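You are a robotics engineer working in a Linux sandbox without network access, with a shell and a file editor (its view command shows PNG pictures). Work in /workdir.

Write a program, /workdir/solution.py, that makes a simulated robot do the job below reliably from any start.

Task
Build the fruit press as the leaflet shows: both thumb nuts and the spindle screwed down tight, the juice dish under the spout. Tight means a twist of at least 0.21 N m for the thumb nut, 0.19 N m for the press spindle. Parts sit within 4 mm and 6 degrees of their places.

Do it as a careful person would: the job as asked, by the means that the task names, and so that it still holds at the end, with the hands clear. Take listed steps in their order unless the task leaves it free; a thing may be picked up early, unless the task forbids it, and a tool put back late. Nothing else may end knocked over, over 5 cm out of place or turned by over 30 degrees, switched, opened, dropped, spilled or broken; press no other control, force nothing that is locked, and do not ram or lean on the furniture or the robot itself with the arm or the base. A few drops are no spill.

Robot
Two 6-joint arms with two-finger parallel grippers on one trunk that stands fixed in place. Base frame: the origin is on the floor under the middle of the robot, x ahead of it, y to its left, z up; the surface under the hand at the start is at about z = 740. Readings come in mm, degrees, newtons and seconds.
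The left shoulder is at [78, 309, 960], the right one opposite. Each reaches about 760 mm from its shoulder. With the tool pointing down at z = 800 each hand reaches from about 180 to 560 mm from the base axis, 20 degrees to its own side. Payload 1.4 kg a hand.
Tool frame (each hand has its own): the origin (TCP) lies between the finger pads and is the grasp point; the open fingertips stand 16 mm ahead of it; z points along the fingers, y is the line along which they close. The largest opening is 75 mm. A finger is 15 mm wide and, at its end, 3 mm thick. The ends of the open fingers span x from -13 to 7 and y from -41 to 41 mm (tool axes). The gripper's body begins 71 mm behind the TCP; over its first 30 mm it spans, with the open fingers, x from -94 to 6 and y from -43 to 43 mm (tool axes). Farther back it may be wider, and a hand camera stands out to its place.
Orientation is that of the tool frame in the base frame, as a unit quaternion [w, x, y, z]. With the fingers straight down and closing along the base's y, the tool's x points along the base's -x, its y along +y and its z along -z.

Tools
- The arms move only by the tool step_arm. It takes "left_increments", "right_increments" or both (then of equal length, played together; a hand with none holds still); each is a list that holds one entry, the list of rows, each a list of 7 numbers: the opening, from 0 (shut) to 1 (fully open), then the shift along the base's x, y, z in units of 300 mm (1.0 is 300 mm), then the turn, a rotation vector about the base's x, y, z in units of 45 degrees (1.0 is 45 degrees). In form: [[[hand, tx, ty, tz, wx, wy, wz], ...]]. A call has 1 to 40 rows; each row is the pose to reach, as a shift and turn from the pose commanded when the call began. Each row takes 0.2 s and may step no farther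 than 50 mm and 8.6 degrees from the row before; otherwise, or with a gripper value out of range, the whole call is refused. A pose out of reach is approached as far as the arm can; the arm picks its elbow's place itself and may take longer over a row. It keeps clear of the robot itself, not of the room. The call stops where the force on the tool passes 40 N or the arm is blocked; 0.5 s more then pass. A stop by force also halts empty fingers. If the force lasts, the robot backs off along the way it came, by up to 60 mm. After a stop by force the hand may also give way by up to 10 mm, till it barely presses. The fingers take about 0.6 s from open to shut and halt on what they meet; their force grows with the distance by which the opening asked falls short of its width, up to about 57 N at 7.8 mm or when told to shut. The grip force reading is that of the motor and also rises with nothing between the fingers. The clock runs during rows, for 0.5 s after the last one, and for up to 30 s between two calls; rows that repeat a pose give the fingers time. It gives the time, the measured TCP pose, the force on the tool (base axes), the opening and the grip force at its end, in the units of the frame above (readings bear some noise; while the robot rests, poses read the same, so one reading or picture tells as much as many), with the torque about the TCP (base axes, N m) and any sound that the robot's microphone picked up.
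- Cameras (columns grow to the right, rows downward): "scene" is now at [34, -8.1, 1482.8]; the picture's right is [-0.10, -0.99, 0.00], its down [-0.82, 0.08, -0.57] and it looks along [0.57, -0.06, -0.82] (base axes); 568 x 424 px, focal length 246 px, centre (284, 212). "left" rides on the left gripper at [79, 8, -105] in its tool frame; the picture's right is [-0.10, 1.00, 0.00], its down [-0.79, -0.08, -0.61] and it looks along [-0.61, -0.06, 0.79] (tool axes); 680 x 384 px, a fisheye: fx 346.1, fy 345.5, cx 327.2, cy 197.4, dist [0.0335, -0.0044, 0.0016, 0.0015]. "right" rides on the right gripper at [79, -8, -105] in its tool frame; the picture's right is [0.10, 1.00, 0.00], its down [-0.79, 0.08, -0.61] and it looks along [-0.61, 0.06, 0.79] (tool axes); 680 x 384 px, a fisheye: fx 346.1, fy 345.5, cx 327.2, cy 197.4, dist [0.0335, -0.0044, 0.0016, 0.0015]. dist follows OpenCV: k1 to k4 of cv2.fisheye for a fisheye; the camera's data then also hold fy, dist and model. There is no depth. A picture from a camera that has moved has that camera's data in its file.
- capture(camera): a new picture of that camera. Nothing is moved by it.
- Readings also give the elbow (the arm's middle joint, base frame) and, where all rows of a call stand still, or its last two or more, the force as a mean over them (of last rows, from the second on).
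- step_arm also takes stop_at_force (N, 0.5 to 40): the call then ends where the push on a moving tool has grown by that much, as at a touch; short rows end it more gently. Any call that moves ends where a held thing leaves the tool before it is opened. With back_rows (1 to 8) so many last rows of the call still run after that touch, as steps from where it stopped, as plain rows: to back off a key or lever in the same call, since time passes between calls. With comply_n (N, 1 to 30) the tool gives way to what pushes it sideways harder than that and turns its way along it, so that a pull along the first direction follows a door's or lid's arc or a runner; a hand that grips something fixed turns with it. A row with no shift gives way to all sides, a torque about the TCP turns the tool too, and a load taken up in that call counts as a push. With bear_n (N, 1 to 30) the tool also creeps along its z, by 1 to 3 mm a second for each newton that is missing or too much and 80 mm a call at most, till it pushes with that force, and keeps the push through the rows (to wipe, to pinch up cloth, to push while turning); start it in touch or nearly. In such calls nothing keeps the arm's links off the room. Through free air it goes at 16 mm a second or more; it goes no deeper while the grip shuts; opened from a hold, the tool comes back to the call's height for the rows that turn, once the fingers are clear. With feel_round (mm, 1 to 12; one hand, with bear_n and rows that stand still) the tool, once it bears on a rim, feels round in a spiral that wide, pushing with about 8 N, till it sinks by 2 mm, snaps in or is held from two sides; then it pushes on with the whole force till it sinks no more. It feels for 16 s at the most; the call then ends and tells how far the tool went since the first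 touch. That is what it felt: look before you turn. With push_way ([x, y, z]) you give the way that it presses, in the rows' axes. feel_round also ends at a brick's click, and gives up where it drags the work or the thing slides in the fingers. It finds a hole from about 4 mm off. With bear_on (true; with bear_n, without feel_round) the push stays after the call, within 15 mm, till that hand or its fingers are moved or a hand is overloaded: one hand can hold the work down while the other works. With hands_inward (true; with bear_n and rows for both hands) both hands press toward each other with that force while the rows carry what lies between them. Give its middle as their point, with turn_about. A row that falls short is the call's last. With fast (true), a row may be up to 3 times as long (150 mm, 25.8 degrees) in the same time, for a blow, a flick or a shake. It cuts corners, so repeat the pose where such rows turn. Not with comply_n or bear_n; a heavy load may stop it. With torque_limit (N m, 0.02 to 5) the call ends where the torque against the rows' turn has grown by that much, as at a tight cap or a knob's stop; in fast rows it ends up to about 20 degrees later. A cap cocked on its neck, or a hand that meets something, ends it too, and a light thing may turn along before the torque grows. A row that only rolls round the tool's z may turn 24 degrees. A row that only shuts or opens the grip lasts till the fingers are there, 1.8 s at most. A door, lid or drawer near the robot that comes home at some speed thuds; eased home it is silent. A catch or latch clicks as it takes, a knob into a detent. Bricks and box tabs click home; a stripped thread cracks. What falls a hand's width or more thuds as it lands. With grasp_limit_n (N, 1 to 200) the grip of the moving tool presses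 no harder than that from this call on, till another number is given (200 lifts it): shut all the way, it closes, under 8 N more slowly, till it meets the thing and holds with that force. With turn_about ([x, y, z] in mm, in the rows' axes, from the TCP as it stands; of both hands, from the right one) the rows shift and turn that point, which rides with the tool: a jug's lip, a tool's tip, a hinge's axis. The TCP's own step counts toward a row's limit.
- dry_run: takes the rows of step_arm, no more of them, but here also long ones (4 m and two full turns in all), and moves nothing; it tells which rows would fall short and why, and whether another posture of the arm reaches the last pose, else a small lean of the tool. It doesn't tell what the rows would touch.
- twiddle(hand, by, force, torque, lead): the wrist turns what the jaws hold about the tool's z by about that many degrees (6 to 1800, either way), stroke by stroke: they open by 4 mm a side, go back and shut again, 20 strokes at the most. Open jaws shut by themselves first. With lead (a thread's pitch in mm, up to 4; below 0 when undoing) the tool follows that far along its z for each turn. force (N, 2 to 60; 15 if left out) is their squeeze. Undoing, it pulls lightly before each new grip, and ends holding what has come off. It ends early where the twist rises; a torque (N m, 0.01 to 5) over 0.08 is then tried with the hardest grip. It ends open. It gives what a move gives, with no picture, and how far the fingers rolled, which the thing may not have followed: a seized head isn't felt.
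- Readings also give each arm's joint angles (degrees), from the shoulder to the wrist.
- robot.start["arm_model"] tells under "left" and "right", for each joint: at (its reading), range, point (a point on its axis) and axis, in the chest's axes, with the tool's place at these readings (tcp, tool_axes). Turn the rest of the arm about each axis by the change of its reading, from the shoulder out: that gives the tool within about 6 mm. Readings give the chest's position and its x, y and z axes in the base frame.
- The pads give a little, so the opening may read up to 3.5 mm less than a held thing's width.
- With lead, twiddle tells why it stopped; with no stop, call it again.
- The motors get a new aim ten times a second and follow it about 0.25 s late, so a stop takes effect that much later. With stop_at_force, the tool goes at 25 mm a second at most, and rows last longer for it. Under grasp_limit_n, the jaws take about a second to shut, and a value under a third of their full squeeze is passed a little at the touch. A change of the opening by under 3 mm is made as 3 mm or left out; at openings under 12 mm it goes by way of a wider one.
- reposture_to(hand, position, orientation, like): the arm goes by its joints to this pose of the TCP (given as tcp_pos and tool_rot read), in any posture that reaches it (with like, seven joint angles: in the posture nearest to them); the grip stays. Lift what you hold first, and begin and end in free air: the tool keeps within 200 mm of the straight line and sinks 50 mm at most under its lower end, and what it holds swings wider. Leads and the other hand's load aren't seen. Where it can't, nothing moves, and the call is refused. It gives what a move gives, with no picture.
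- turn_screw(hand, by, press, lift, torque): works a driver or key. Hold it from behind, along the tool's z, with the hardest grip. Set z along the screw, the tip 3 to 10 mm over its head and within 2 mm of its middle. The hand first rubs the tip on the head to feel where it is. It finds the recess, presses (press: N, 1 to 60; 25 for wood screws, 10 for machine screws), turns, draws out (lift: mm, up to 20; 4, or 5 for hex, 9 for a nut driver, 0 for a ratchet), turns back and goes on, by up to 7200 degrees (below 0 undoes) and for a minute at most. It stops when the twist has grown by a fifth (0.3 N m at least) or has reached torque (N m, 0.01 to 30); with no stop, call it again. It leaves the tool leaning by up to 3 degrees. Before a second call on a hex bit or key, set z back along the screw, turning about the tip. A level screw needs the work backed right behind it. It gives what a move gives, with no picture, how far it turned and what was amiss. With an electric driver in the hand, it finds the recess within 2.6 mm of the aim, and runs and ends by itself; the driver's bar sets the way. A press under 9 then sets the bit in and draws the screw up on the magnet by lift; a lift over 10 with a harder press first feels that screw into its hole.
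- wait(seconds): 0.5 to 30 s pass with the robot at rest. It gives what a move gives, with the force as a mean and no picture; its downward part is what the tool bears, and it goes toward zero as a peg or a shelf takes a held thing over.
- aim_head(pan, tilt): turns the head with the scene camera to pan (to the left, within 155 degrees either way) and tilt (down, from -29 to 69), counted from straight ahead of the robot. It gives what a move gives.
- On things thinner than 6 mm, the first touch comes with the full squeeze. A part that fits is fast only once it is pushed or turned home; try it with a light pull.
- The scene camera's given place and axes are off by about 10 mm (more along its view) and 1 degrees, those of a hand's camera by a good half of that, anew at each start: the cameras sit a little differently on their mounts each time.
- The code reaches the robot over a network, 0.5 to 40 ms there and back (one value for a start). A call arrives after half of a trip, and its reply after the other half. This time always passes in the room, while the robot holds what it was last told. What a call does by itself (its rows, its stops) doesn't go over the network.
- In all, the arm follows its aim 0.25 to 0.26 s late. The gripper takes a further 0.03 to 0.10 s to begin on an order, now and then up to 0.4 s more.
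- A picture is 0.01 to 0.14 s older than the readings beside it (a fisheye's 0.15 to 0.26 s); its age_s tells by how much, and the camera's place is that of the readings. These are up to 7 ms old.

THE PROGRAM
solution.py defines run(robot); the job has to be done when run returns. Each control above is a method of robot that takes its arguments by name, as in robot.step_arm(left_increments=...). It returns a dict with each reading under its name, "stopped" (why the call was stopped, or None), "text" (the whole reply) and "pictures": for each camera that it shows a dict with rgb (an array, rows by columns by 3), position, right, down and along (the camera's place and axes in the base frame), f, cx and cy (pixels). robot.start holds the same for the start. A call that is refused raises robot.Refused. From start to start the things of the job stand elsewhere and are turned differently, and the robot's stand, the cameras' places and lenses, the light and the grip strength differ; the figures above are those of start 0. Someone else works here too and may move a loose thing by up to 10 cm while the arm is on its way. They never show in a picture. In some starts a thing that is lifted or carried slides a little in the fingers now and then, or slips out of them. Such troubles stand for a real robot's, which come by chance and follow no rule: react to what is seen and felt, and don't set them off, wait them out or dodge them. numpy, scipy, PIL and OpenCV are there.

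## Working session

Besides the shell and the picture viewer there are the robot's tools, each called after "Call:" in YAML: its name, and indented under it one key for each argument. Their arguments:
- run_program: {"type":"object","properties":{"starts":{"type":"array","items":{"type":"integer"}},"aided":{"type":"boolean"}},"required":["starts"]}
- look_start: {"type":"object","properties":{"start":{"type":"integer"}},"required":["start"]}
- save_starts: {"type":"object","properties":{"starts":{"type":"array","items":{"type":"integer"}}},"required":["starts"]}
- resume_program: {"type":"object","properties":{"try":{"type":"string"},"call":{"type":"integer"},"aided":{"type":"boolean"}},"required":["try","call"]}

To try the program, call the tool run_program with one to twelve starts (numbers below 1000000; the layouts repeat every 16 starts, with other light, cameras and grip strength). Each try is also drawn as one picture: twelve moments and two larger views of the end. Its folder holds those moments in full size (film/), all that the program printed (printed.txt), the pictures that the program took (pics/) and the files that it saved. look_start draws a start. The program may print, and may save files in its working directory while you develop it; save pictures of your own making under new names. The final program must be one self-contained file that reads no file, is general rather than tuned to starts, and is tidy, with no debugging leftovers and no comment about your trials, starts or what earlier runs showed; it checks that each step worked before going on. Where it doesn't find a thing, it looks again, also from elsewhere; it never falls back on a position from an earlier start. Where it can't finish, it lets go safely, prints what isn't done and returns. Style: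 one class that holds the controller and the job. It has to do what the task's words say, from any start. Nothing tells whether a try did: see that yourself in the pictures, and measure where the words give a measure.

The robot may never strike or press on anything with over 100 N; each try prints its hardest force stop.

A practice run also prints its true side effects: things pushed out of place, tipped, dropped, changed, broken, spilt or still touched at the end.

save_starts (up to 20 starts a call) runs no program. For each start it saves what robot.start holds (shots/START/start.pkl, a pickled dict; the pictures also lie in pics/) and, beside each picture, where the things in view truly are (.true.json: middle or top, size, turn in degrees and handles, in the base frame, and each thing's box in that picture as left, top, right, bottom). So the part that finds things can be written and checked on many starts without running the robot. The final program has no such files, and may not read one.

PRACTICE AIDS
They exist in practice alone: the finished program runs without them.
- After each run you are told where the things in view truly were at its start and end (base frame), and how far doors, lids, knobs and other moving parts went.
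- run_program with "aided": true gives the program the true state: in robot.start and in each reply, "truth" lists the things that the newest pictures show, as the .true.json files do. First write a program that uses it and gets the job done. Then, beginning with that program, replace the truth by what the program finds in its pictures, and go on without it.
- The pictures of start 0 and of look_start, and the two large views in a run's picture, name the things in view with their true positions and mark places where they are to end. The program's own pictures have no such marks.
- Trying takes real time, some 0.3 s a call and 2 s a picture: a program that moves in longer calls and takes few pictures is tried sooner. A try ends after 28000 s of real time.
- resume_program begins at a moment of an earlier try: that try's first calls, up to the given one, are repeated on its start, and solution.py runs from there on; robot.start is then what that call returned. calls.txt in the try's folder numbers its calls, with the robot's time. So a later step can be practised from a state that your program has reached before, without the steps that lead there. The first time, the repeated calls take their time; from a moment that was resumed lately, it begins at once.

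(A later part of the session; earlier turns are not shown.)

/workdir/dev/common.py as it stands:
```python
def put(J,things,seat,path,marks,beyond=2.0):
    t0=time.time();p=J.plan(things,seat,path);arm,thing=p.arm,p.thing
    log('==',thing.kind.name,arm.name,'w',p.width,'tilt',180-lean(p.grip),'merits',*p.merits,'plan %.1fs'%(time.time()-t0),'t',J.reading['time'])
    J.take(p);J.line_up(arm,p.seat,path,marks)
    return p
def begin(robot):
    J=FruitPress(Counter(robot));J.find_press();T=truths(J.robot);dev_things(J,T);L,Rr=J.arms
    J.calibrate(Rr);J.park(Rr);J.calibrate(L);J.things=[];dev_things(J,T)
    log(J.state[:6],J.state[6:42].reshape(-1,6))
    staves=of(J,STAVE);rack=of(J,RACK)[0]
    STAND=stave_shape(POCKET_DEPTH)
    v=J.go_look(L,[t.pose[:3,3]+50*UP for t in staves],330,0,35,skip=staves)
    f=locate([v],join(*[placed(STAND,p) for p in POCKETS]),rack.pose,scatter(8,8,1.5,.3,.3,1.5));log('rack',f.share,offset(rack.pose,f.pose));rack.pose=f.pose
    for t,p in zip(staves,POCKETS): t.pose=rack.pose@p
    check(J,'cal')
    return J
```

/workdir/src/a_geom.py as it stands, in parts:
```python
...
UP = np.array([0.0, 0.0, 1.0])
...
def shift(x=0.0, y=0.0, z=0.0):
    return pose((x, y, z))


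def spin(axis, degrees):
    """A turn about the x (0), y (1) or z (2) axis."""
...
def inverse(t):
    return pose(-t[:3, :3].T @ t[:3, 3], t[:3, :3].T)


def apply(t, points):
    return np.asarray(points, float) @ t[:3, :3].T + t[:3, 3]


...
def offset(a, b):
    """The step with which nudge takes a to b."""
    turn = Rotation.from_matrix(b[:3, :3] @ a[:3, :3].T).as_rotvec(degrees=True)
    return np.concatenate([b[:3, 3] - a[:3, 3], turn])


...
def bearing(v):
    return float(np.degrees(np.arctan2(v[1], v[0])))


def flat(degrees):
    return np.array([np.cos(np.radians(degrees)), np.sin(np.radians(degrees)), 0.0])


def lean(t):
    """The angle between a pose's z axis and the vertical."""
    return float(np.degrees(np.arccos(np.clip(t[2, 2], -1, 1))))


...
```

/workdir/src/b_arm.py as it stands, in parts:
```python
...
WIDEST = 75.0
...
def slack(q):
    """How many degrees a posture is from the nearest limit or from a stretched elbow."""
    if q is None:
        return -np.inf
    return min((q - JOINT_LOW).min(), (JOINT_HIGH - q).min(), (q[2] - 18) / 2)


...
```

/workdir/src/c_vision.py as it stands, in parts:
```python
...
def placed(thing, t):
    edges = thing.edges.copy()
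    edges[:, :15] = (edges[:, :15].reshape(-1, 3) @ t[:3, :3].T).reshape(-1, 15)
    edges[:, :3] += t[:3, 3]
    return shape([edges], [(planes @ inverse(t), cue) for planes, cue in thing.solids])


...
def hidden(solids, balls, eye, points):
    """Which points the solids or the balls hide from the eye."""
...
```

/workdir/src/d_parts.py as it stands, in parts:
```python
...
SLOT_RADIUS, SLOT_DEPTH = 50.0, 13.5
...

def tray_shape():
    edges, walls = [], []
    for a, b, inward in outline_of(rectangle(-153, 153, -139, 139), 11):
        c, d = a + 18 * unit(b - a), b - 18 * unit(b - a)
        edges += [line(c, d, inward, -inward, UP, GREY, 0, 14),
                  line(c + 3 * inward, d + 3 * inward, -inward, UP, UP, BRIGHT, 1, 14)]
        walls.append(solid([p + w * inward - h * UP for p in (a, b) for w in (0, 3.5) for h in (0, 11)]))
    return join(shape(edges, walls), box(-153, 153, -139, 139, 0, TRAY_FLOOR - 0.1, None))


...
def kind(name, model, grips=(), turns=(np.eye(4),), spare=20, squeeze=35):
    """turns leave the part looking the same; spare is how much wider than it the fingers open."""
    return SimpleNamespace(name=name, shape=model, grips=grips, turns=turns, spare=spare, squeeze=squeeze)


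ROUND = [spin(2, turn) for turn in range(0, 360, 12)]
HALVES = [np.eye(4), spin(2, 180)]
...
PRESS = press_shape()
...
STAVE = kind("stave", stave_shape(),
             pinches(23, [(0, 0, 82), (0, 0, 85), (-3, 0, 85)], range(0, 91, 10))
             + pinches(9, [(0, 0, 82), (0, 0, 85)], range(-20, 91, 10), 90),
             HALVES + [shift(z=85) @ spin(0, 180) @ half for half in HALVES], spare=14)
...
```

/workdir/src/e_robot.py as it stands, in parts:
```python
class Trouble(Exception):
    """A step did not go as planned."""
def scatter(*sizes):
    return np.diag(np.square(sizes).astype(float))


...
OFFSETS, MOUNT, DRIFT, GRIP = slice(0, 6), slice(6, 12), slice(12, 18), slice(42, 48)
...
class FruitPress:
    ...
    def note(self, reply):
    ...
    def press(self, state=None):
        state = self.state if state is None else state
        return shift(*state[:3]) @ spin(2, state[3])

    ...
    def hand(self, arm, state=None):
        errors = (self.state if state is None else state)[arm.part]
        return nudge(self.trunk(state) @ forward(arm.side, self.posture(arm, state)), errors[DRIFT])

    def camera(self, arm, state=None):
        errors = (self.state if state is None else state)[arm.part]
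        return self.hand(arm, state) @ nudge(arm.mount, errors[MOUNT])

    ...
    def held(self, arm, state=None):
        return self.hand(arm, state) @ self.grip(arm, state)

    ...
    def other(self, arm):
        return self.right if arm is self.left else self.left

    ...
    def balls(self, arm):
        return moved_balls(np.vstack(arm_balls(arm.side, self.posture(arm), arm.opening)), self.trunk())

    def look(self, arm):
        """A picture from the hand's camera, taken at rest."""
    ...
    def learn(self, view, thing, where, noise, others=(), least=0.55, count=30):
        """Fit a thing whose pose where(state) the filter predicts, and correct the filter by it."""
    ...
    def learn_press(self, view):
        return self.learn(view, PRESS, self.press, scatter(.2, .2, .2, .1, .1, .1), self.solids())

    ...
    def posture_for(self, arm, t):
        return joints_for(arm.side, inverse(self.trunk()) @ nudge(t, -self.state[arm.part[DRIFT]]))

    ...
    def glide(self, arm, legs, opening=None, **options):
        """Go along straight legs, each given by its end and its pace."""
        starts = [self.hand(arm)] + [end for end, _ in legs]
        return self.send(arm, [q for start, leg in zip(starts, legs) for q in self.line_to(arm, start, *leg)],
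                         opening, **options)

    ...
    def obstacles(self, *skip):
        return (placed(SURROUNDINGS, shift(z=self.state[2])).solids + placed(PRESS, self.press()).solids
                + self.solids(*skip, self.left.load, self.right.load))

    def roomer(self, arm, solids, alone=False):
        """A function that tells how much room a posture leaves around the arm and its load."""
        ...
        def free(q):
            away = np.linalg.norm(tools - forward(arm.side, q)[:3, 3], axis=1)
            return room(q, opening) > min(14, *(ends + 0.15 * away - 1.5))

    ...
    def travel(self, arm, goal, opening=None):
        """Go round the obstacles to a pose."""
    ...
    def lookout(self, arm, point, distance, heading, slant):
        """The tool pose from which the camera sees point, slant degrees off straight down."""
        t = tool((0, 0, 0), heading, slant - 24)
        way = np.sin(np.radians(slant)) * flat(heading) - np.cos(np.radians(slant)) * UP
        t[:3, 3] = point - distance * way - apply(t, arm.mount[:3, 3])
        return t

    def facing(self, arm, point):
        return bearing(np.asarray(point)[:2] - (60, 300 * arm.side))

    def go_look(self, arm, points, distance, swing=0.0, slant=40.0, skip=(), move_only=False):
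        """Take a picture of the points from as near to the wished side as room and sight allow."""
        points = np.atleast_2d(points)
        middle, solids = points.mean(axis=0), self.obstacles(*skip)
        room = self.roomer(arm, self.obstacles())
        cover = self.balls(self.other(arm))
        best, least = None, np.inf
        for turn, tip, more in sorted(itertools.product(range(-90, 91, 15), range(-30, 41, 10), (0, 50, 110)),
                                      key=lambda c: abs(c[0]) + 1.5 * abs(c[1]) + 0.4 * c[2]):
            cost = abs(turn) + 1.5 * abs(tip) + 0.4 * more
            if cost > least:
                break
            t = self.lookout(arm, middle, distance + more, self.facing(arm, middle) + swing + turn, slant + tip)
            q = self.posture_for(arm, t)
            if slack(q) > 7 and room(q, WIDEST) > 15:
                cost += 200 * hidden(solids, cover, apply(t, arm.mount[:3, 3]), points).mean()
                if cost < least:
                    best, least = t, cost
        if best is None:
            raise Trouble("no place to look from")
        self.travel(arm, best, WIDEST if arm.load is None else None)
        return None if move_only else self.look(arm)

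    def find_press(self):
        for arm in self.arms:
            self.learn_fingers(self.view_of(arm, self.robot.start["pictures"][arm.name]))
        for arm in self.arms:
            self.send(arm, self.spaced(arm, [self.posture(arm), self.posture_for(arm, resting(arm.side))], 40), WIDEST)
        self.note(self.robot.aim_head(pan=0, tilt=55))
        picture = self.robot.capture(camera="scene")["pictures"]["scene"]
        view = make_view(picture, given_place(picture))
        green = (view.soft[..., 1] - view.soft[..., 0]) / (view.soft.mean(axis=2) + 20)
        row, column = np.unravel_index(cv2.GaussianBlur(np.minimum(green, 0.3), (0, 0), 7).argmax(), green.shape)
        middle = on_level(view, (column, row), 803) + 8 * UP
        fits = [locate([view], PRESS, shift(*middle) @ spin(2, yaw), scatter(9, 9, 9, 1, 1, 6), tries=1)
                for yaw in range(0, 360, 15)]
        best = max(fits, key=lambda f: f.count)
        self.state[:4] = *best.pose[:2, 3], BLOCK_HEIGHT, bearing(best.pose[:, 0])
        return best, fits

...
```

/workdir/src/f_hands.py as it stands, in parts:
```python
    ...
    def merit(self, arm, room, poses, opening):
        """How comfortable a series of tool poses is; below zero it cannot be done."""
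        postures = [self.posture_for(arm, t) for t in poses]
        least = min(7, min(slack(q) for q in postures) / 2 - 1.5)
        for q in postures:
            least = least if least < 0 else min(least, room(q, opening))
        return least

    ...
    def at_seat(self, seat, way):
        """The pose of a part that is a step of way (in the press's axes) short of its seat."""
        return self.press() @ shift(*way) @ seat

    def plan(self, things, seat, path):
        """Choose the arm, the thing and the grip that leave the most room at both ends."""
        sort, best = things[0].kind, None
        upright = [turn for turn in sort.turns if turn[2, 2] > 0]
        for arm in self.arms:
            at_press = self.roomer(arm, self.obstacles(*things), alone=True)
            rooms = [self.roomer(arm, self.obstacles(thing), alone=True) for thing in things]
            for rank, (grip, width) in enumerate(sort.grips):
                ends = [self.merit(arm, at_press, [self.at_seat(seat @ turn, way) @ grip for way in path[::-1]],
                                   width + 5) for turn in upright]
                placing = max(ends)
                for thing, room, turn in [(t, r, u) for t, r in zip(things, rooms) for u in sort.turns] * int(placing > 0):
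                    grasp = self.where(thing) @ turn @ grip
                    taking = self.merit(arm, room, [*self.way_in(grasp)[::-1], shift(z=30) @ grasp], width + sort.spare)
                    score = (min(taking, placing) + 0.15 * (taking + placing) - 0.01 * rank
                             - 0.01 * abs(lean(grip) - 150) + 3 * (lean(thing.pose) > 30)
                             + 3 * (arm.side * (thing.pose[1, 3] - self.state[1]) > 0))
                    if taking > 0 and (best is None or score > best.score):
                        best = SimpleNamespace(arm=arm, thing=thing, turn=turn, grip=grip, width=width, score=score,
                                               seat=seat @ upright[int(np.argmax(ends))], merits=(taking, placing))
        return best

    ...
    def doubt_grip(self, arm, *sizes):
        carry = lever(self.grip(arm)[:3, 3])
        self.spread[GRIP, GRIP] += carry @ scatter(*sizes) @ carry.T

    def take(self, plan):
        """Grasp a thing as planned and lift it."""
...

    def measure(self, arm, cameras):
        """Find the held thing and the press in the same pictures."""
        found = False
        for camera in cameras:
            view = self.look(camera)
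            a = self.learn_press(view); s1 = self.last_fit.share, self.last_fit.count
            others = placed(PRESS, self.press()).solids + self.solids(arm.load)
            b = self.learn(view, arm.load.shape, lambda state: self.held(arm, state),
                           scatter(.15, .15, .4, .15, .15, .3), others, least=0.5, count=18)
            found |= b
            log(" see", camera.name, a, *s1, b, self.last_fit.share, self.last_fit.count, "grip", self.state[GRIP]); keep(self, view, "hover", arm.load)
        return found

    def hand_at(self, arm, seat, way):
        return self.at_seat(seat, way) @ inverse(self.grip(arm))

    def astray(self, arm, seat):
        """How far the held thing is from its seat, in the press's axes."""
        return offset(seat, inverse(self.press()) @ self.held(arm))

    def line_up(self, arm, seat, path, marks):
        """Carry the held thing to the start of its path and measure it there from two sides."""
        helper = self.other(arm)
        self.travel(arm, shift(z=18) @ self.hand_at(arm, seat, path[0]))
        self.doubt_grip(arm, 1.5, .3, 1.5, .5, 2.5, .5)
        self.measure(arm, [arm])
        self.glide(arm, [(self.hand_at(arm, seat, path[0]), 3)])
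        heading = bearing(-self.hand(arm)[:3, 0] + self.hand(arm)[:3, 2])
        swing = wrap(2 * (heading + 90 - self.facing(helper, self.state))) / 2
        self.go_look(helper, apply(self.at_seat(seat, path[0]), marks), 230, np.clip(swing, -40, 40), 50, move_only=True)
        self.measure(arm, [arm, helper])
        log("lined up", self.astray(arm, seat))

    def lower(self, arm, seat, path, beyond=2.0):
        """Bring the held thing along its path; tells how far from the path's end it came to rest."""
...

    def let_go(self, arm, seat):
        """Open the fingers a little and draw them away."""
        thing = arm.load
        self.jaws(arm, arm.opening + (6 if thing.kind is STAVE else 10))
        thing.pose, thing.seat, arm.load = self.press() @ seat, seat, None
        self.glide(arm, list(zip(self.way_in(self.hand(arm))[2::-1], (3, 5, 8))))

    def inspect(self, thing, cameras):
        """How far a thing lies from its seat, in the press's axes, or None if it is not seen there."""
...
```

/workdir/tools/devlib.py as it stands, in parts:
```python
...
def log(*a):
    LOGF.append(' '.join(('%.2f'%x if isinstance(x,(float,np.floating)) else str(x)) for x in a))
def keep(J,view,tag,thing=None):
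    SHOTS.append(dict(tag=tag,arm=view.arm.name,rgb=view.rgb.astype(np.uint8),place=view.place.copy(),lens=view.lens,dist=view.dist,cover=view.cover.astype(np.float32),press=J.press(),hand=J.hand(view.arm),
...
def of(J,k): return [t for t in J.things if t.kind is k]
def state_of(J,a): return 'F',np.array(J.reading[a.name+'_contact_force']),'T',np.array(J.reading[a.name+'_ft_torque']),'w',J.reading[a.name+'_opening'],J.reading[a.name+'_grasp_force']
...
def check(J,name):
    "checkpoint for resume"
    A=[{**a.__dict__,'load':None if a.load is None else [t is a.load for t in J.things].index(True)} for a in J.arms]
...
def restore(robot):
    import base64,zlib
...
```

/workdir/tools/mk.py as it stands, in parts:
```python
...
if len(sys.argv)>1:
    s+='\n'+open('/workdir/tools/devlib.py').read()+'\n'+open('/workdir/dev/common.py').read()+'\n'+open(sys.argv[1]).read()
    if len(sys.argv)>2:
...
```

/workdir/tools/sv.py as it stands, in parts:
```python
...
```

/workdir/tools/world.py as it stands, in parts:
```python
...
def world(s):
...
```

```bash
cd /workdir; cat runs/016*/out.txt | cut -c1-170 | head -40; timeout 100 python tools/sv.py 016 "[0,1,2,3]" 1 2
```

```text
== stave left w 9 tilt 50.00 merits 6.76 6.30 plan 0.4s t 252.10
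sight stave False 0.38 [0. 0. 0. 0. 0. 0.] #0
at grasp [ 1.44  1.19  2.98  0.23 -0.44 -0.16]
shut [ 1.44  0.8   1.64  0.23 -0.13  0.14] F [-0.8 -0.1 -0.5] T [-0.02  0.03  0.02] w 8.10 40.30
lifted F [ 5.5  1.5 -1.1] T [ 0.    0.04 -0.02] w 7.90 39.50
 see left False 0.77 23 True 0.95 53 grip [-2.2   1.11  4.76  1.06 -2.14  0.96] #1
 see left True 0.78 42 True 0.95 53 grip [-2.09  1.15  4.7   1.06 -1.72  1.03] #2
 see right True 0.74 219 True 0.86 48 grip [-1.63  1.28  2.55  1.24 -1.21  1.22] #3
lined up [-1.01  3.57 22.06  0.83  0.47 -0.25]
lowered None [ 1.4  -0.58 11.24 -0.57 -0.35 -0.05] F [-2.1  2.8  7.3] T [ 0.29  0.29 -0.02] w 7.90 40.20
not in
real 197
```

View /workdir/view/a.png

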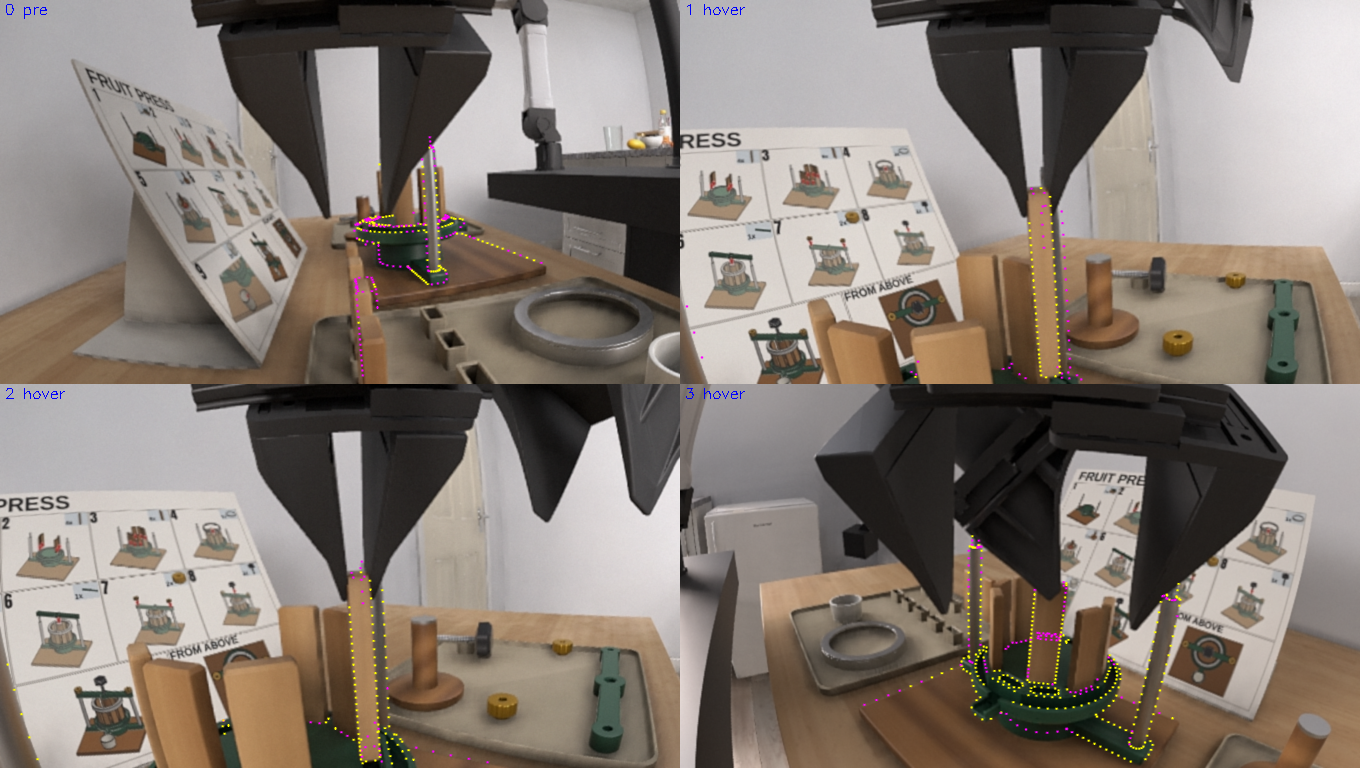

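```bash
cd /workdir
cat > dev/st2.py <<'EOF'
@guarded
def run(robot):
    J=restore(robot);staves=of(J,STAVE)
    for slot in (216,36,180,0,324):
        path=[(0,0,20),(0,0,0)]
        p=put(J,[t for t in staves if t.seat is None],spin(2,slot)@shift(50,0,-SLOT_DEPTH),path,[(0,0,0),(0,0,15),(0,0,40)]);a=p.arm
        check(J,'h%d'%slot)
        off={216:(1.5,0,0),36:(0,2.5,0),180:(2.5,0,0)}.get(slot,(0,0,0))
        miss=J.lower(a,p.seat,[np.add(w,off) for w in path],3)
        if miss[2]>8:
            J.glide(a,[(shift(z=2)@J.hand(a),2)]);log('eased',J.astray(a,p.seat),*state_of(J,a))
            r=J.note(J.robot.step_arm(**{a.name+'_increments':[[[0,0,0,0,0,0,0]]*2]},bear_n=6,feel_round=4,push_way=[0,0,-1]));log(r['stopped'],r['text'][:420]);a.command=a.joints.copy()
            log('felt',J.astray(a,p.seat),*state_of(J,a));J.doubt_grip(a,1,.3,1,.5,2,.5);J.measure(a,J.arms);log('seen',J.astray(a,p.seat))
            if J.astray(a,p.seat)[2]>8: log('not in');break
        J.let_go(a,p.seat);J.inspect(p.thing,J.arms);check(J,'s%d'%slot)
EOF
python tools/mk.py dev/st2.py 015 s144
```

```text
resume 015_start4 call 140
1214 lines
```

Call:
resume_program:
  try: "015_start4"
  call: 140
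  aided: true

```text
start 4: the program ran to its end; ended at 305 s after 18 calls; force stops 0; side effects: press stave3 is still touched; picture: runs/017_start4/film.png
truly, at the start (base frame, mm): press base middle [407.0, -89.0, 836.0], turned -84.0 degrees; beech stave middle [520.0, 319.0, 787.0], turned -89.0 degrees; beech stave middle [521.0, 269.0, 787.0], turned -89.0 degrees; beech stave middle [522.0, 219.0, 787.0], turned -89.0 degrees; beech stave middle [523.0, 169.0, 787.0], turned -89.0 degrees; beech stave middle [524.0, 119.0, 787.0], turned -89.0 degrees; beech stave middle [455.0, 318.0, 787.0], turned -89.0 degrees; beech stave middle [456.0, 268.0, 787.0], turned -89.0 degrees; beech stave middle [457.0, 218.0, 787.0], turned -89.0 degrees; beech stave middle [458.0, 168.0, 787.0], turned -89.0 degrees; beech stave middle [459.0, 118.0, 787.0], turned -89.0 degrees; steel hoop middle [338.0, 165.0, 752.0], turned -89.0 degrees; pressing plate middle [488.0, -320.0, 789.0], turned -90.0 degrees; cross beam middle [293.0, -390.0, 753.0], turned -90.0 degrees; juice dish middle [345.0, 283.0, 761.0], turned 44.0 degrees; thumb nut middle [395.0, -308.0, 754.0], turned 92.0 degrees
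truly, at the end (base frame, mm): press base middle [407.0, -89.0, 836.0], turned -84.0 degrees; beech stave middle [521.0, 269.0, 787.0], turned -89.0 degrees; beech stave middle [411.0, -123.0, 856.0], turned -45.0 degrees; beech stave middle [523.0, 169.0, 787.0], turned -89.0 degrees; beech stave middle [524.0, 119.0, 787.0], turned -89.0 degrees; beech stave middle [399.0, -60.0, 842.0], turned 60.0 degrees; beech stave middle [421.0, -40.0, 842.0], turned -156.0 degrees; beech stave middle [432.0, -137.0, 843.0], turned -11.0 degrees; beech stave middle [452.0, -36.0, 842.0], turned -10.0 degrees; beech stave middle [463.0, -131.0, 842.0], turned -156.0 degrees; steel hoop middle [338.0, 165.0, 752.0], turned -89.0 degrees; pressing plate middle [488.0, -320.0, 789.0], turned -90.0 degrees; cross beam middle [293.0, -390.0, 753.0], turned -90.0 degrees; juice dish middle [345.0, 283.0, 761.0], turned 44.0 degrees; thumb nut middle [395.0, -308.0, 754.0], turned 92.0 degrees; thumb nut middle [363.0, -510.0, 754.0], turned -56.0 degrees
```

```bash
cd /workdir && cat runs/017*/out.txt | cut -c1-520 | grep -v -e '^shut' -e '^lifted' -e '^at grasp' | head -70
```

```text
== stave left w 9 tilt 50.00 merits 6.76 6.30 plan 0.5s t 252.10
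sight stave False 0.46 [0. 0. 0. 0. 0. 0.] #0
 see left False 0.77 23 True 0.96 54 grip [-1.09  1.54  0.28  1.08 -0.2   1.42] #1
 see left True 0.65 32 True 0.96 53 grip [-1.09  1.58  0.31  1.12 -0.11  1.48] #2
 see right True 0.75 223 True 0.64 36 grip [-1.31  1.55  0.56  1.13 -0.51  1.45] #3
lined up [ 1.41  1.32 21.77 -0.15 -0.42 -0.25]
CHECK h216 call 153 t 280.80
lowered None [ 4.54 -4.13 14.19 -1.01 -0.72 -0.02] F [-1.9  2.1  6.8] T [0.36 0.31 0.  ] w 7.90 38.70
eased [ 4.47 -3.83 15.6  -0.92 -0.61 -0.04] F [-1.   0.  -1.5] T [-0.03 -0.01  0.01] w 7.90 39.40
None time: 304.3
left_tcp_pos: [396.9, -123.9, 912.3]
left_tool_rot: [0.454, 0.324, 0.804, -0.206]
left_contact_force: [-3.6, 3.8, 8.0]
left_mean force: [-2.87, 3.28, 7.13]
left_ft_torque: [0.21, 0.11, -0.03]
left_opening: 7.9
left_grasp_force: 39.0
left_joint angles: [52.7, 26.4, 0.0, 107.0, -13.0, 95.5, 5.7]
left_elbow: [142.9, 191.1, 1196.1]
right_tcp_pos: [311.8, -187.2, 946.9]
right_tool_rot: [0.307, -0.325, 0.887, 0
felt [  9.18 -12.85  13.85  -5.89  -4.64   0.15] F [-3.6  3.8  8. ] T [ 0.21  0.11 -0.03] w 7.90 39.00
 see left False 0.49 18 True 0.93 43 grip [ 1.15  1.09 -1.8   1.16  1.62  0.98] #4
 see right True 0.77 209 True 0.85 44 grip [ 4.69  1.42 -5.12  1.21  5.21  1.3 ] #5
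seen [ 3.96 -6.72 11.95 -1.44 -1.02  0.18]
not in
real 51
```

```bash
cd /workdir
cat > /tmp/t.py <<'EOF'
exec(open('/workdir/tools/world.py').read())
def desc(J,p):
    if p is None: return 'NONE'
    return '%s%s%.0f %.0f/%.0f'%(p.arm.name[0].upper(),'' if p.thing.kind is not STAVE else 'wn'[p.width<20],180-lean(p.grip),*p.merits)
for s in eval(sys.argv[1]):
  J=world(s);t0=time.time();print('L%d'%s,J.state[[0,1,3]].round(),end=' ')
  far=lambda k:-(J.press()@spin(2,k)@shift(50))[0,3]
  for slot in sorted((288,252,72,108),key=far)+sorted((0,36,324,144,180,216),key=far):
    p=J.plan([t for t in of(J,STAVE) if t.seat is None],spin(2,slot)@shift(50,0,-SLOT_DEPTH),[(0,0,22),(0,0,int(sys.argv[2]))]);print('%d:'%slot,desc(J,p),end='; ')
    if p: p.thing.seat=p.seat
  print(' %.0fs'%(time.time()-t0))
EOF
timeout 500 python /tmp/t.py "[0,2,3,4,5,6,10]" 0 & timeout 500 python /tmp/t.py "[0,2,3,4,5,6,10]" 6 > /tmp/o2; wait; echo; cat /tmp/o2
```

```text
L0 [516. -47.   1.] 288: Lw50 7/3; 72: Ln40 7/7; 252: Ln40 7/6; 108: Ln40 6/6; 0: Lw50 7/7; 324: NONE; 36: Ln40 3/4; 216: Ln30 4/5; 144: Lw30 7/1; 180: Lw40 7/1;  5s
L2 [543.  19.  -2.] 72: Ln30 7/7; 288: Lw50 7/3; 108: Ln40 7/6; 252: Ln40 6/6; 0: Lw50 7/7; 36: Ln50 1/3; 324: NONE; 144: Lw30 7/1; 216: Ln30 5/5; 180: Lw40 7/1;  4s
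L3 [456. -43.  -7.] 72: Ln30 7/7; 288: Lw40 7/7; 108: Ln40 7/6; 252: Ln40 7/6; 0: Lw40 7/7; 36: Ln30 7/5; 324: NONE; 144: Ln10 7/2; 216: Ln50 7/6; 180: Ln20 7/5;  7s
L4 [443. -85.   6.] 288: Lw40 7/7; 72: Ln30 7/7; 252: Ln50 7/6; 108: Ln20 7/6; 0: Lw50 7/7; 324: Rn50 7/3; 36: Ln30 7/5; 216: Ln50 7/6; 144: Ln30 7/5; 180: Ln20 7/5;  6s
L5 [ 438. -129.  -91.] 108: Ln50 7/7; 72: Rn50 7/6; 252: Ln40 7/7; 288: Ln30 7/5; 144: Ln50 7/6; 36: Rn40 7/6; 180: Ln40 7/6; 0: Ln50 4/0; 216: Lw30 7/1; 324: Ln40 4/4;  5s
L6 [503.  28.  84.] 288: Lw40 7/7; 252: NONE; 72: Lw20 7/7; 108: Ln20 7/6; 324: Ln40 7/6; 216: Lw40 7/7; 0: Ln30 7/5; 180: Ln30 6/5; 36: Ln20 5/5; 144: NONE;  5s
L10 [485.   4.  -6.] 72: Ln30 7/7; 288: Lw40 7/7; 108: Ln40 7/6; 252: Ln40 7/6; 0: Lw40 7/7; 36: Ln30 6/5; 324: NONE; 144: Ln20 6/5; 216: Lw30 7/1; 180: Lw30 7/1;  5s

L0 [516. -47.   1.] 288: Lw50 7/3; 72: Ln40 7/7; 252: Ln40 7/6; 108: Ln40 6/6; 0: Lw50 7/7; 324: Lw60 7/1; 36: Ln40 3/6; 216: Ln30 4/5; 144: Lw50 7/2; 180: Lw50 7/2;  5s
L2 [543.  19.  -2.] 72: Ln30 7/7; 288: Lw50 7/3; 108: Ln30 7/6; 252: Ln40 7/6; 0: Lw50 7/7; 36: Lw60 7/1; 324: Lw60 7/1; 144: Lw50 7/2; 216: Ln30 6/5; 180: Ln30 5/5;  4s
L3 [456. -43.  -7.] 72: Ln30 7/7; 288: Lw40 7/7; 108: Ln30 7/6; 252: Ln30 7/6; 0: Lw40 7/7; 36: Ln30 7/6; 324: Lw60 7/1; 144: Lw50 7/2; 216: Ln30 7/6; 180: Ln30 7/6;  8s
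L4 [443. -85.   6.] 288: Lw40 7/7; 72: Ln30 7/7; 252: Ln40 7/6; 108: Ln30 7/6; 0: Lw50 7/7; 324: Rn50 7/4; 36: Ln30 7/6; 216: Ln30 7/6; 144: Ln40 7/6; 180: Ln40 7/6;  7s
L5 [ 438. -129.  -91.] 108: Ln50 7/7; 72: Rn40 7/6; 252: Ln40 7/7; 288: Ln30 7/6; 144: Ln40 7/6; 36: Rn50 7/6; 180: Ln30 7/6; 0: Ln60 4/6; 216: Lw50 7/2; 324: Ln40 4/6;  6s
L6 [503.  28.  84.] 288: Lw40 7/7; 252: Lw60 7/1; 72: Lw20 7/7; 108: Ln20 7/7; 324: Ln30 6/6; 216: Ln60 3/6; 0: Ln20 6/6; 180: Ln30 4/5; 36: Lw50 7/2; 144: NONE;  6s
L10 [485.   4.  -6.] 72: Ln30 7/7; 288: Lw40 7/7; 108: Ln30 7/6; 252: Ln30 7/6; 0: Lw40 7/7; 36: Ln30 6/6; 324: Lw60 7/1; 144: Ln20 6/5; 216: Lw50 7/2; 180: Lw50 7/2;  6s
```

```bash
cd /workdir && python - <<'EOF'
p='src/e_robot.py';s=open(p).read()
a=s.index("    def go_look(");b=s.index("    def find_press")
s=s[:a]+'''    def go_look(self, arm, points, distance, swing=0.0, slant=40.0, skip=(), shun=None):
        """Take a picture of the points from as near to the wished side as room and sight allow.

        With shun, a heading, the camera rather looks across that heading than along it.
        """
        points = np.atleast_2d(points)
        middle, solids = points.mean(axis=0), self.obstacles(*skip)
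        room = self.roomer(arm, self.obstacles())
        cover, ahead = self.balls(self.other(arm)), self.facing(arm, middle) + swing
        choices = [(abs(turn) + 1.5 * abs(tip) + 0.4 * more
                    + (0 if shun is None else 150 * (flat(ahead + turn) @ flat(shun)) ** 2), turn, tip, more)
                   for turn, tip, more in itertools.product(range(-90, 91, 15), range(-30, 41, 10), (0, 50, 110))]
        best, least = None, np.inf
        for cost, turn, tip, more in sorted(choices):
            if cost > least:
                break
            t = self.lookout(arm, middle, distance + more, ahead + turn, slant + tip)
            q = self.posture_for(arm, t)
            if slack(q) > 7 and room(q, WIDEST) > 15:
                cost += 300 * hidden(solids, cover, apply(t, arm.mount[:3, 3]), points).mean()
                if cost < least:
                    best, least = t, cost
        if best is None:
            raise Trouble("no place to look from")
        self.travel(arm, best, WIDEST if arm.load is None else None)
        return self.look(arm)

'''+s[b:]
open(p,'w').write(s)
p='src/f_hands.py';s=open(p).read()
a=s.index("    def measure(");b=s.index("    def hand_at")
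s=s[:a]+'''    def measure(self, arm, view):
        """Find the held thing and the press in the same picture."""
        a = self.learn_press(view); s1 = self.last_fit.share, self.last_fit.count
        others = placed(PRESS, self.press()).solids + self.solids(arm.load)
        found = self.learn(view, arm.load.shape, lambda state: self.held(arm, state),
                           scatter(.15, .15, .4, .15, .15, .3), others, least=0.5, count=18)
        log(" see", view.arm.name, a, *s1, found, self.last_fit.share, self.last_fit.count, "grip", self.state[GRIP], "sd", doubt(self, arm)); keep(self, view, "hover", arm.load)
        return found

'''+s[b:]
a=s.index("    def line_up(");b=s.index("    def let_go")
s=s[:a]+'''    def line_up(self, arm, seat, way, marks):
        """Measure the held thing, which hovers a step of way short of its seat, from three sides."""
        found, shun = 0, bearing(self.camera(arm)[:3, 2] - self.camera(arm)[:3, 1])
        for _ in range(2):
            view = self.go_look(self.other(arm), apply(self.at_seat(seat, way), marks), 220, 0, 50, shun=shun)
            found += self.measure(arm, view)
            shun = bearing(view.place[:3, 2])
        found += self.measure(arm, self.look(arm))
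        log("lined up", self.astray(arm, seat))
        return found

    def bring(self, arm, seat, way):
        """Carry the held thing to a step of way short of its seat."""
        self.travel(arm, shift(z=18) @ self.hand_at(arm, seat, way))
        self.doubt_grip(arm, 1.5, .3, 1.5, .5, 2.5, .5)
        self.measure(arm, self.look(arm))
        self.glide(arm, [(self.hand_at(arm, seat, way), 3)])

    def settle(self, arm, seat, high, low, sway):
        """Lower the held thing between two heights over its seat, circling a little so that it finds its way."""
        heights = np.arange(high - 2, low, -0.45)
        ways = [(2, 2, high + 3), (0, 0, high)]
        ways += [sway * flat(60 * k) + height * UP for k, height in enumerate(heights)] + [(0, 0, low)]
        stopped = self.glide(arm, [(self.hand_at(arm, seat, way), 3) for way in ways], stop_at_force=14)
        log("settled", stopped, self.astray(arm, seat), *state_of(self, arm))
        return self.astray(arm, seat)[2]

    def enter(self, arm, seat, rim, marks):
        """Start the held thing into what receives it; the two meet when it is rim over its seat."""
        self.bring(arm, seat, (0, 0, rim + 6))
        for sway in (0.9, 1.4, 2.0, 2.6):
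            self.line_up(arm, seat, (0, 0, rim + 6), marks)
            if self.settle(arm, seat, rim + 6, rim - 8, sway) < rim - 3:
                return
            self.glide(arm, [(self.hand_at(arm, seat, (0, 0, rim + 11)), 3)])
            self.doubt_grip(arm, 1, .3, 1, .5, 2, .5)
        raise Trouble("the %s does not go in" % arm.load.kind.name)

'''+s[b:]
s=s.replace('''    def plan(self, things, seat, path):''','''    def placing(self, arm, room, sort, seat, path, grip, width):
        """The best merit of putting a part in its seat with a grip, and the seat turned to suit."""
        seats = [seat @ turn for turn in sort.turns if turn[2, 2] > 0]
        merits = [self.merit(arm, room, [self.at_seat(turned, way) @ grip for way in path[::-1]], width + 5)
                  for turned in seats]
        return max(merits), seats[int(np.argmax(merits))]

    def plan(self, things, seat, path):''')
s=s.replace('''        upright = [turn for turn in sort.turns if turn[2, 2] > 0]
''','')
s=s.replace('''                ends = [self.merit(arm, at_press, [self.at_seat(seat @ turn, way) @ grip for way in path[::-1]],
                                   width + 5) for turn in upright]
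                placing = max(ends)
''','''                placing, turned = self.placing(arm, at_press, sort, seat, path, grip, width)
''').replace("seat=seat @ upright[int(np.argmax(ends))]","seat=turned")
s+='''
    def slot_order(self, slots):
        """The slots that would be hardest to reach among their neighbours come first, then the far ones."""
        def ease(slot):
            ring = [s for turn in (-72, -36, 36, 72)
                    for s in placed(STAVE.shape, self.press() @ slot_seat(slot + turn)).solids]
            rooms = [self.roomer(arm, self.obstacles() + ring, alone=True) for arm in self.arms]
            best = max(self.placing(self.left, rooms[0], STAVE, slot_seat(slot), STAVE_PATH, *grip)[0]
                       for grip in STAVE.grips)
            return min(best, 3) - 0.001 * (self.press() @ slot_seat(slot))[0, 3]
        return sorted(slots, key=ease)
'''
s=s.replace('''            rooms = [self.roomer(arm, self.obstacles() + ring, alone=True) for arm in self.arms]
''','''            room = self.roomer(self.left, self.obstacles() + ring, alone=True)
''').replace("self.left, rooms[0]","self.left, room")
open(p,'w').write(s)
p='src/d_parts.py';s=open(p).read()
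s=s.replace('''def tray_shape''','''def slot_seat(turn):
    return spin(2, turn) @ shift(SLOT_RADIUS, 0, -SLOT_DEPTH)


def tray_shape''')
s=s.replace("ROUND = [","STAVE_PATH = [(0, 0, 22), (0, 0, 7)]\nROUND = [")
open(p,'w').write(s)
EOF
cat >> tools/devlib.py <<'EOF'
def doubt(J,a):
    f=lambda s:inverse(J.press(s))@J.held(a,s);o=f(J.state);R=np.column_stack([offset(o,f(J.state+.01*e))*100 for e in np.eye(48)]);return np.sqrt(np.diag(R@J.spread@R.T))[:3]
EOF
cat > /tmp/t.py <<'EOF'
exec(open('/workdir/tools/world.py').read())
def desc(J,p):
    if p is None: return 'NONE'
    return '%s%s%.0f %.0f/%.1f'%(p.arm.name[0].upper(),'' if p.thing.kind is not STAVE else 'wn'[p.width<20],180-lean(p.grip),*p.merits)
for s in eval(sys.argv[1]):
  J=world(s);t0=time.time();print('L%d'%s,end=' ')
  for slot in J.slot_order((288,252,72,108))+J.slot_order((0,36,324,144,180,216)):
    p=J.plan([t for t in of(J,STAVE) if t.seat is None],slot_seat(slot),STAVE_PATH);print('%d:'%slot,desc(J,p),end='; ')
    if p: p.thing.seat=p.seat
  print(' %.0fs'%(time.time()-t0))
EOF
export OMP_NUM_THREADS=1; timeout 500 python /tmp/t.py "range(8)" & timeout 500 python /tmp/t.py "range(8,16)" > /tmp/o2; wait; cat /tmp/o2
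```

```text
L0 288: Lw50 7/3.1; 72: Ln40 7/7.0; 252: Ln40 7/6.2; 108: Ln40 6/6.2; 324: Lw70 7/1.8; 0: Lw70 7/1.8; 144: Lw40 7/2.7; 36: Ln40 3/6.2; 216: Ln30 4/5.4; 180: Lw40 7/2.7;  6s
L1 72: Ln40 7/7.0; 288: Lw50 7/3.1; 108: Ln40 7/6.2; 252: Ln40 6/6.2; 0: Lw50 7/7.0; 324: Lw70 7/1.8; 144: Lw40 7/2.7; 36: Ln40 5/6.2; 216: Ln30 4/5.4; 180: Lw40 7/2.7;  5s
L2 72: Ln30 7/7.0; 288: Lw50 7/3.1; 108: Ln30 7/6.4; 252: Ln40 7/6.2; 0: Lw50 7/7.0; 324: Lw70 7/1.8; 144: Lw40 7/2.7; 36: Lw70 7/1.8; 216: Ln30 6/5.4; 180: Ln30 5/5.4;  5s
L3 72: Ln30 7/7.0; 288: Lw40 7/6.7; 108: Ln20 7/6.6; 252: Ln30 7/6.4; 0: Lw40 7/7.0; 324: Lw30 7/1.5; 144: Lw40 7/2.7; 36: Ln30 7/6.4; 216: Ln20 7/6.6; 180: Ln20 7/6.6;  8s
L4 288: Lw40 7/6.7; 72: Ln30 7/7.0; 252: Ln40 7/6.2; 108: Ln30 7/6.4; 324: Lw70 7/1.8; 0: Ln50 7/6.0; 36: Ln30 7/6.4; 216: Ln30 7/6.4; 144: Ln40 7/6.2; 180: Ln20 6/5.1;  8s
L5 72: Lw50 7/7.0; 108: Ln40 7/6.1; 252: Lw30 7/7.0; 288: Ln30 7/6.4; 36: Rn40 7/6.2; 216: Lw40 7/2.7; 144: Ln40 7/6.2; 180: Ln30 7/6.2; 0: Ln60 7/6.0; 324: Ln40 7/6.2;  7s
L6 252: Lw40 7/7.0; 288: Ln40 7/6.2; 72: Lw20 7/7.0; 108: Ln20 7/6.7; 324: Ln40 7/6.2; 216: Lw30 7/1.5; 0: Ln20 6/6.6; 180: Ln30 4/5.4; 36: Lw40 7/2.7; 144: NONE;  6s
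L7 288: Lw40 7/6.7; 72: Ln30 7/7.0; 252: Ln30 7/6.3; 108: Ln20 7/6.6; 324: Lw30 7/1.5; 0: Ln40 7/1.9; 144: Lw40 7/2.7; 36: Ln40 7/6.2; 216: Ln70 7/6.8; 180: Ln40 7/6.2;  7s
L8 72: Ln30 7/7.0; 288: Lw40 7/6.3; 108: Ln30 7/6.4; 252: Ln40 7/6.2; 0: Lw40 7/7.0; 324: Lw70 7/1.8; 144: Lw40 7/2.7; 36: Ln40 5/6.2; 216: Ln30 5/5.4; 180: Lw40 7/2.7;  6s
L9 288: Lw40 7/6.7; 72: Ln30 7/7.0; 252: Ln40 7/6.2; 108: Ln30 7/6.4; 324: Lw70 7/1.8; 144: Lw40 7/2.7; 0: Ln50 3/2.6; 36: Ln30 6/6.4; 216: Ln30 5/5.4; 180: Lw40 7/2.7;  6s
L10 72: Ln30 7/7.0; 288: Lw40 7/6.7; 108: Ln20 7/6.6; 252: Ln30 7/6.4; 0: Lw40 7/7.0; 324: Lw30 7/1.5; 36: Ln30 6/6.4; 144: Ln20 6/5.0; 216: Lw40 7/2.7; 180: Lw40 7/2.7;  7s
L11 288: Lw50 7/3.1; 72: Ln30 7/7.0; 252: Ln40 7/6.2; 108: Ln40 7/6.2; 0: Lw50 7/7.0; 324: Lw70 7/1.8; 144: Lw40 7/2.7; 36: Ln40 4/6.2; 216: Ln30 5/5.4; 180: Ln60 4/6.0;  5s
L12 288: Lw40 7/6.7; 72: Ln30 7/7.0; 252: Ln30 7/6.4; 108: Ln20 7/6.6; 324: Lw70 7/1.8; 0: Lw70 7/1.8; 144: Lw40 7/2.7; 36: Ln30 5/5.4; 216: Ln20 6/5.1; 180: Lw40 7/2.7;  5s
L13 288: Lw40 7/6.7; 72: Ln30 7/7.0; 252: Ln40 7/6.2; 108: Ln20 7/6.6; 0: Lw40 7/7.0; 324: Lw70 5/1.8; 144: Lw40 7/2.7; 36: Ln40 7/5.8; 216: Ln30 7/6.4; 180: Ln20 7/6.6;  7s
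L14 288: Lw40 7/6.7; 72: Ln30 7/7.0; 252: Ln40 7/6.2; 108: Ln30 7/6.4; 0: Lw50 7/7.0; 324: Lw70 7/1.8; 144: Lw40 7/2.7; 36: Ln40 5/6.2; 216: Ln30 5/5.4; 180: Lw40 7/2.7;  5s
L15 72: Ln30 7/7.0; 288: Lw40 7/6.7; 108: Ln20 7/6.6; 252: Ln30 7/6.4; 0: Lw40 7/7.0; 324: Lw30 7/1.5; 144: Lw40 7/2.7; 36: Ln40 7/6.2; 216: Ln30 7/6.4; 180: Ln20 7/6.6;  7s
```

```bash
cd /workdir && python - <<'EOF'
p='src/f_hands.py';s=open(p).read()
a=s.index("    def slot_order(")
s=s[:a]+'''    def slot_order(self, slots, staves):
        """The slots that would be hardest to reach among their neighbours come first, then the far ones."""
        def ease(slot):
            ring = [s for turn in (-72, -36, 36, 72)
                    for s in placed(STAVE.shape, self.press() @ slot_seat(slot + turn)).solids]
            plan = self.plan(staves, slot_seat(slot), STAVE_PATH, ring)
            return (min(plan.merits[1], 3) if plan else 0) - 0.001 * (self.press() @ slot_seat(slot))[0, 3]
        return sorted(slots, key=ease)
'''
s=s.replace("def plan(self, things, seat, path):","def plan(self, things, seat, path, more=()):").replace("self.roomer(arm, self.obstacles(*things), alone=True)","self.roomer(arm, [*self.obstacles(*things), *more], alone=True)")
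open(p,'w').write(s)
s=open('/tmp/t.py').read()
s=s.replace("  for slot in J.slot_order((288,252,72,108))+J.slot_order((0,36,324,144,180,216)):\n","  for slot in (k for g in ((288,252,72,108),(0,36,324,144,180,216)) for k in J.slot_order(g,[t for t in of(J,STAVE) if t.seat is None])):\n")
open('/tmp/t.py','w').write(s)
EOF
export OMP_NUM_THREADS=1; timeout 500 python /tmp/t.py "[0,2,6]" & timeout 500 python /tmp/t.py "[4,5,12]" > /tmp/o2; wait; cat /tmp/o2
python - <<'EOF'
s=open('/workdir/dev/common.py').read()
a=s.index('def begin')
open('/workdir/dev/common.py','w').write('''def get(J,things,seat,path):
    p=J.plan(things,seat,path)
    log('==',p.thing.kind.name,p.arm.name,'w',p.width,'tilt',180-lean(p.grip),'merits',*p.merits,'t',J.reading['time'])
    J.take(p);return p
'''+s[a:])
EOF
cat > dev/st2.py <<'EOF'
@guarded
def run(robot):
    J=restore(robot);staves=of(J,STAVE);free=lambda:[t for t in staves if t.seat is None]
    for slot in J.slot_order((216,36,180,0,324),free()):
        p=get(J,free(),slot_seat(slot),STAVE_PATH);a=p.arm;log('slot',slot)
        J.enter(a,p.seat,SLOT_DEPTH,[(0,0,0),(0,0,15),(0,0,40)])
        J.let_go(a,p.seat);J.inspect(p.thing,J.arms);check(J,'s%d'%slot)
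    check(J,'staves')
EOF
python tools/mk.py dev/st2.py 015 s144
```

```text
L0 288: Lw50 7/3.1; 72: Ln40 7/7.0; 252: Ln40 7/6.2; 108: Ln40 6/6.2; 0: Lw50 7/7.0; 324: Lw70 7/1.8; 144: Lw40 7/2.7; 36: Ln40 3/6.2; 216: Ln30 4/5.4; 180: Lw40 7/2.7;  11s
L2 288: Lw50 7/3.1; 72: Ln30 7/7.0; 108: Ln30 7/6.4; 252: Ln40 7/6.2; 0: Lw50 7/7.0; 36: Lw70 7/1.8; 324: Lw70 7/1.8; 144: Lw40 7/2.7; 216: Ln30 6/5.4; 180: Ln30 5/5.4;  10s
L6 252: Lw40 7/7.0; 288: Ln40 7/6.2; 72: Lw20 7/7.0; 108: Ln20 7/6.7; 324: Ln40 7/6.2; 216: Lw30 7/1.5; 0: Ln20 6/6.6; 180: Ln30 4/5.4; 36: Lw40 7/2.7; 144: NONE;  14s
L4 288: Lw40 7/6.7; 72: Ln30 7/7.0; 252: Ln40 7/6.2; 108: Ln30 7/6.4; 324: Lw70 7/1.8; 0: Ln50 7/6.0; 36: Ln30 7/6.4; 216: Ln30 7/6.4; 144: Ln40 7/6.2; 180: Ln20 6/5.1;  19s
L5 108: Ln50 7/7.0; 72: Rn40 7/6.2; 252: Lw30 7/7.0; 288: Ln30 7/6.4; 216: Lw40 7/2.7; 144: Ln70 7/6.8; 36: Rn50 7/6.0; 180: Ln30 7/6.2; 0: Ln60 4/6.0; 324: Ln40 7/6.2;  15s
L12 288: Lw40 7/6.7; 72: Ln30 7/7.0; 252: Ln30 7/6.4; 108: Ln20 7/6.6; 0: Lw40 7/7.0; 324: Lw70 7/1.8; 144: Lw40 7/2.7; 36: Ln30 5/5.4; 216: Ln20 6/5.1; 180: Lw40 7/2.7;  11s
resume 015_start4 call 140
1242 lines
```

Call:
resume_program:
  try: "015_start4"
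  call: 140
  aided: true

```text
start 4: the program ran to its end; ended at 516 s after 134 calls; force stops 0; side effects: none; picture: runs/018_start4/film.png
truly, at the start (base frame, mm): press base middle [407.0, -89.0, 836.0], turned -84.0 degrees; beech stave middle [520.0, 319.0, 787.0], turned -89.0 degrees; beech stave middle [521.0, 269.0, 787.0], turned -89.0 degrees; beech stave middle [522.0, 219.0, 787.0], turned -89.0 degrees; beech stave middle [523.0, 169.0, 787.0], turned -89.0 degrees; beech stave middle [524.0, 119.0, 787.0], turned -89.0 degrees; beech stave middle [455.0, 318.0, 787.0], turned -89.0 degrees; beech stave middle [456.0, 268.0, 787.0], turned -89.0 degrees; beech stave middle [457.0, 218.0, 787.0], turned -89.0 degrees; beech stave middle [458.0, 168.0, 787.0], turned -89.0 degrees; beech stave middle [459.0, 118.0, 787.0], turned -89.0 degrees; steel hoop middle [338.0, 165.0, 752.0], turned -89.0 degrees; pressing plate middle [488.0, -320.0, 789.0], turned -90.0 degrees; cross beam middle [293.0, -390.0, 753.0], turned -90.0 degrees; juice dish middle [345.0, 283.0, 761.0], turned 44.0 degrees; thumb nut middle [395.0, -308.0, 754.0], turned 92.0 degrees
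truly, at the end (base frame, mm): press base middle [407.0, -89.0, 836.0], turned -84.0 degrees; beech stave middle [392.0, -90.0, 842.0], turned 96.0 degrees; beech stave middle [405.0, -118.0, 842.0], turned -47.0 degrees; beech stave middle [479.0, -51.0, 842.0], turned -48.0 degrees; beech stave middle [491.0, -79.0, 842.0], turned -84.0 degrees; beech stave middle [485.0, -109.0, 842.0], turned -120.0 degrees; beech stave middle [399.0, -60.0, 842.0], turned 60.0 degrees; beech stave middle [421.0, -40.0, 842.0], turned -156.0 degrees; beech stave middle [432.0, -134.0, 842.0], turned -10.0 degrees; beech stave middle [452.0, -36.0, 842.0], turned -10.0 degrees; beech stave middle [463.0, -131.0, 842.0], turned -156.0 degrees; steel hoop middle [338.0, 165.0, 752.0], turned -89.0 degrees; pressing plate middle [488.0, -320.0, 789.0], turned -90.0 degrees; cross beam middle [293.0, -390.0, 753.0], turned -90.0 degrees; juice dish middle [345.0, 283.0, 761.0], turned 44.0 degrees; thumb nut middle [395.0, -308.0, 754.0], turned 92.0 degrees
```

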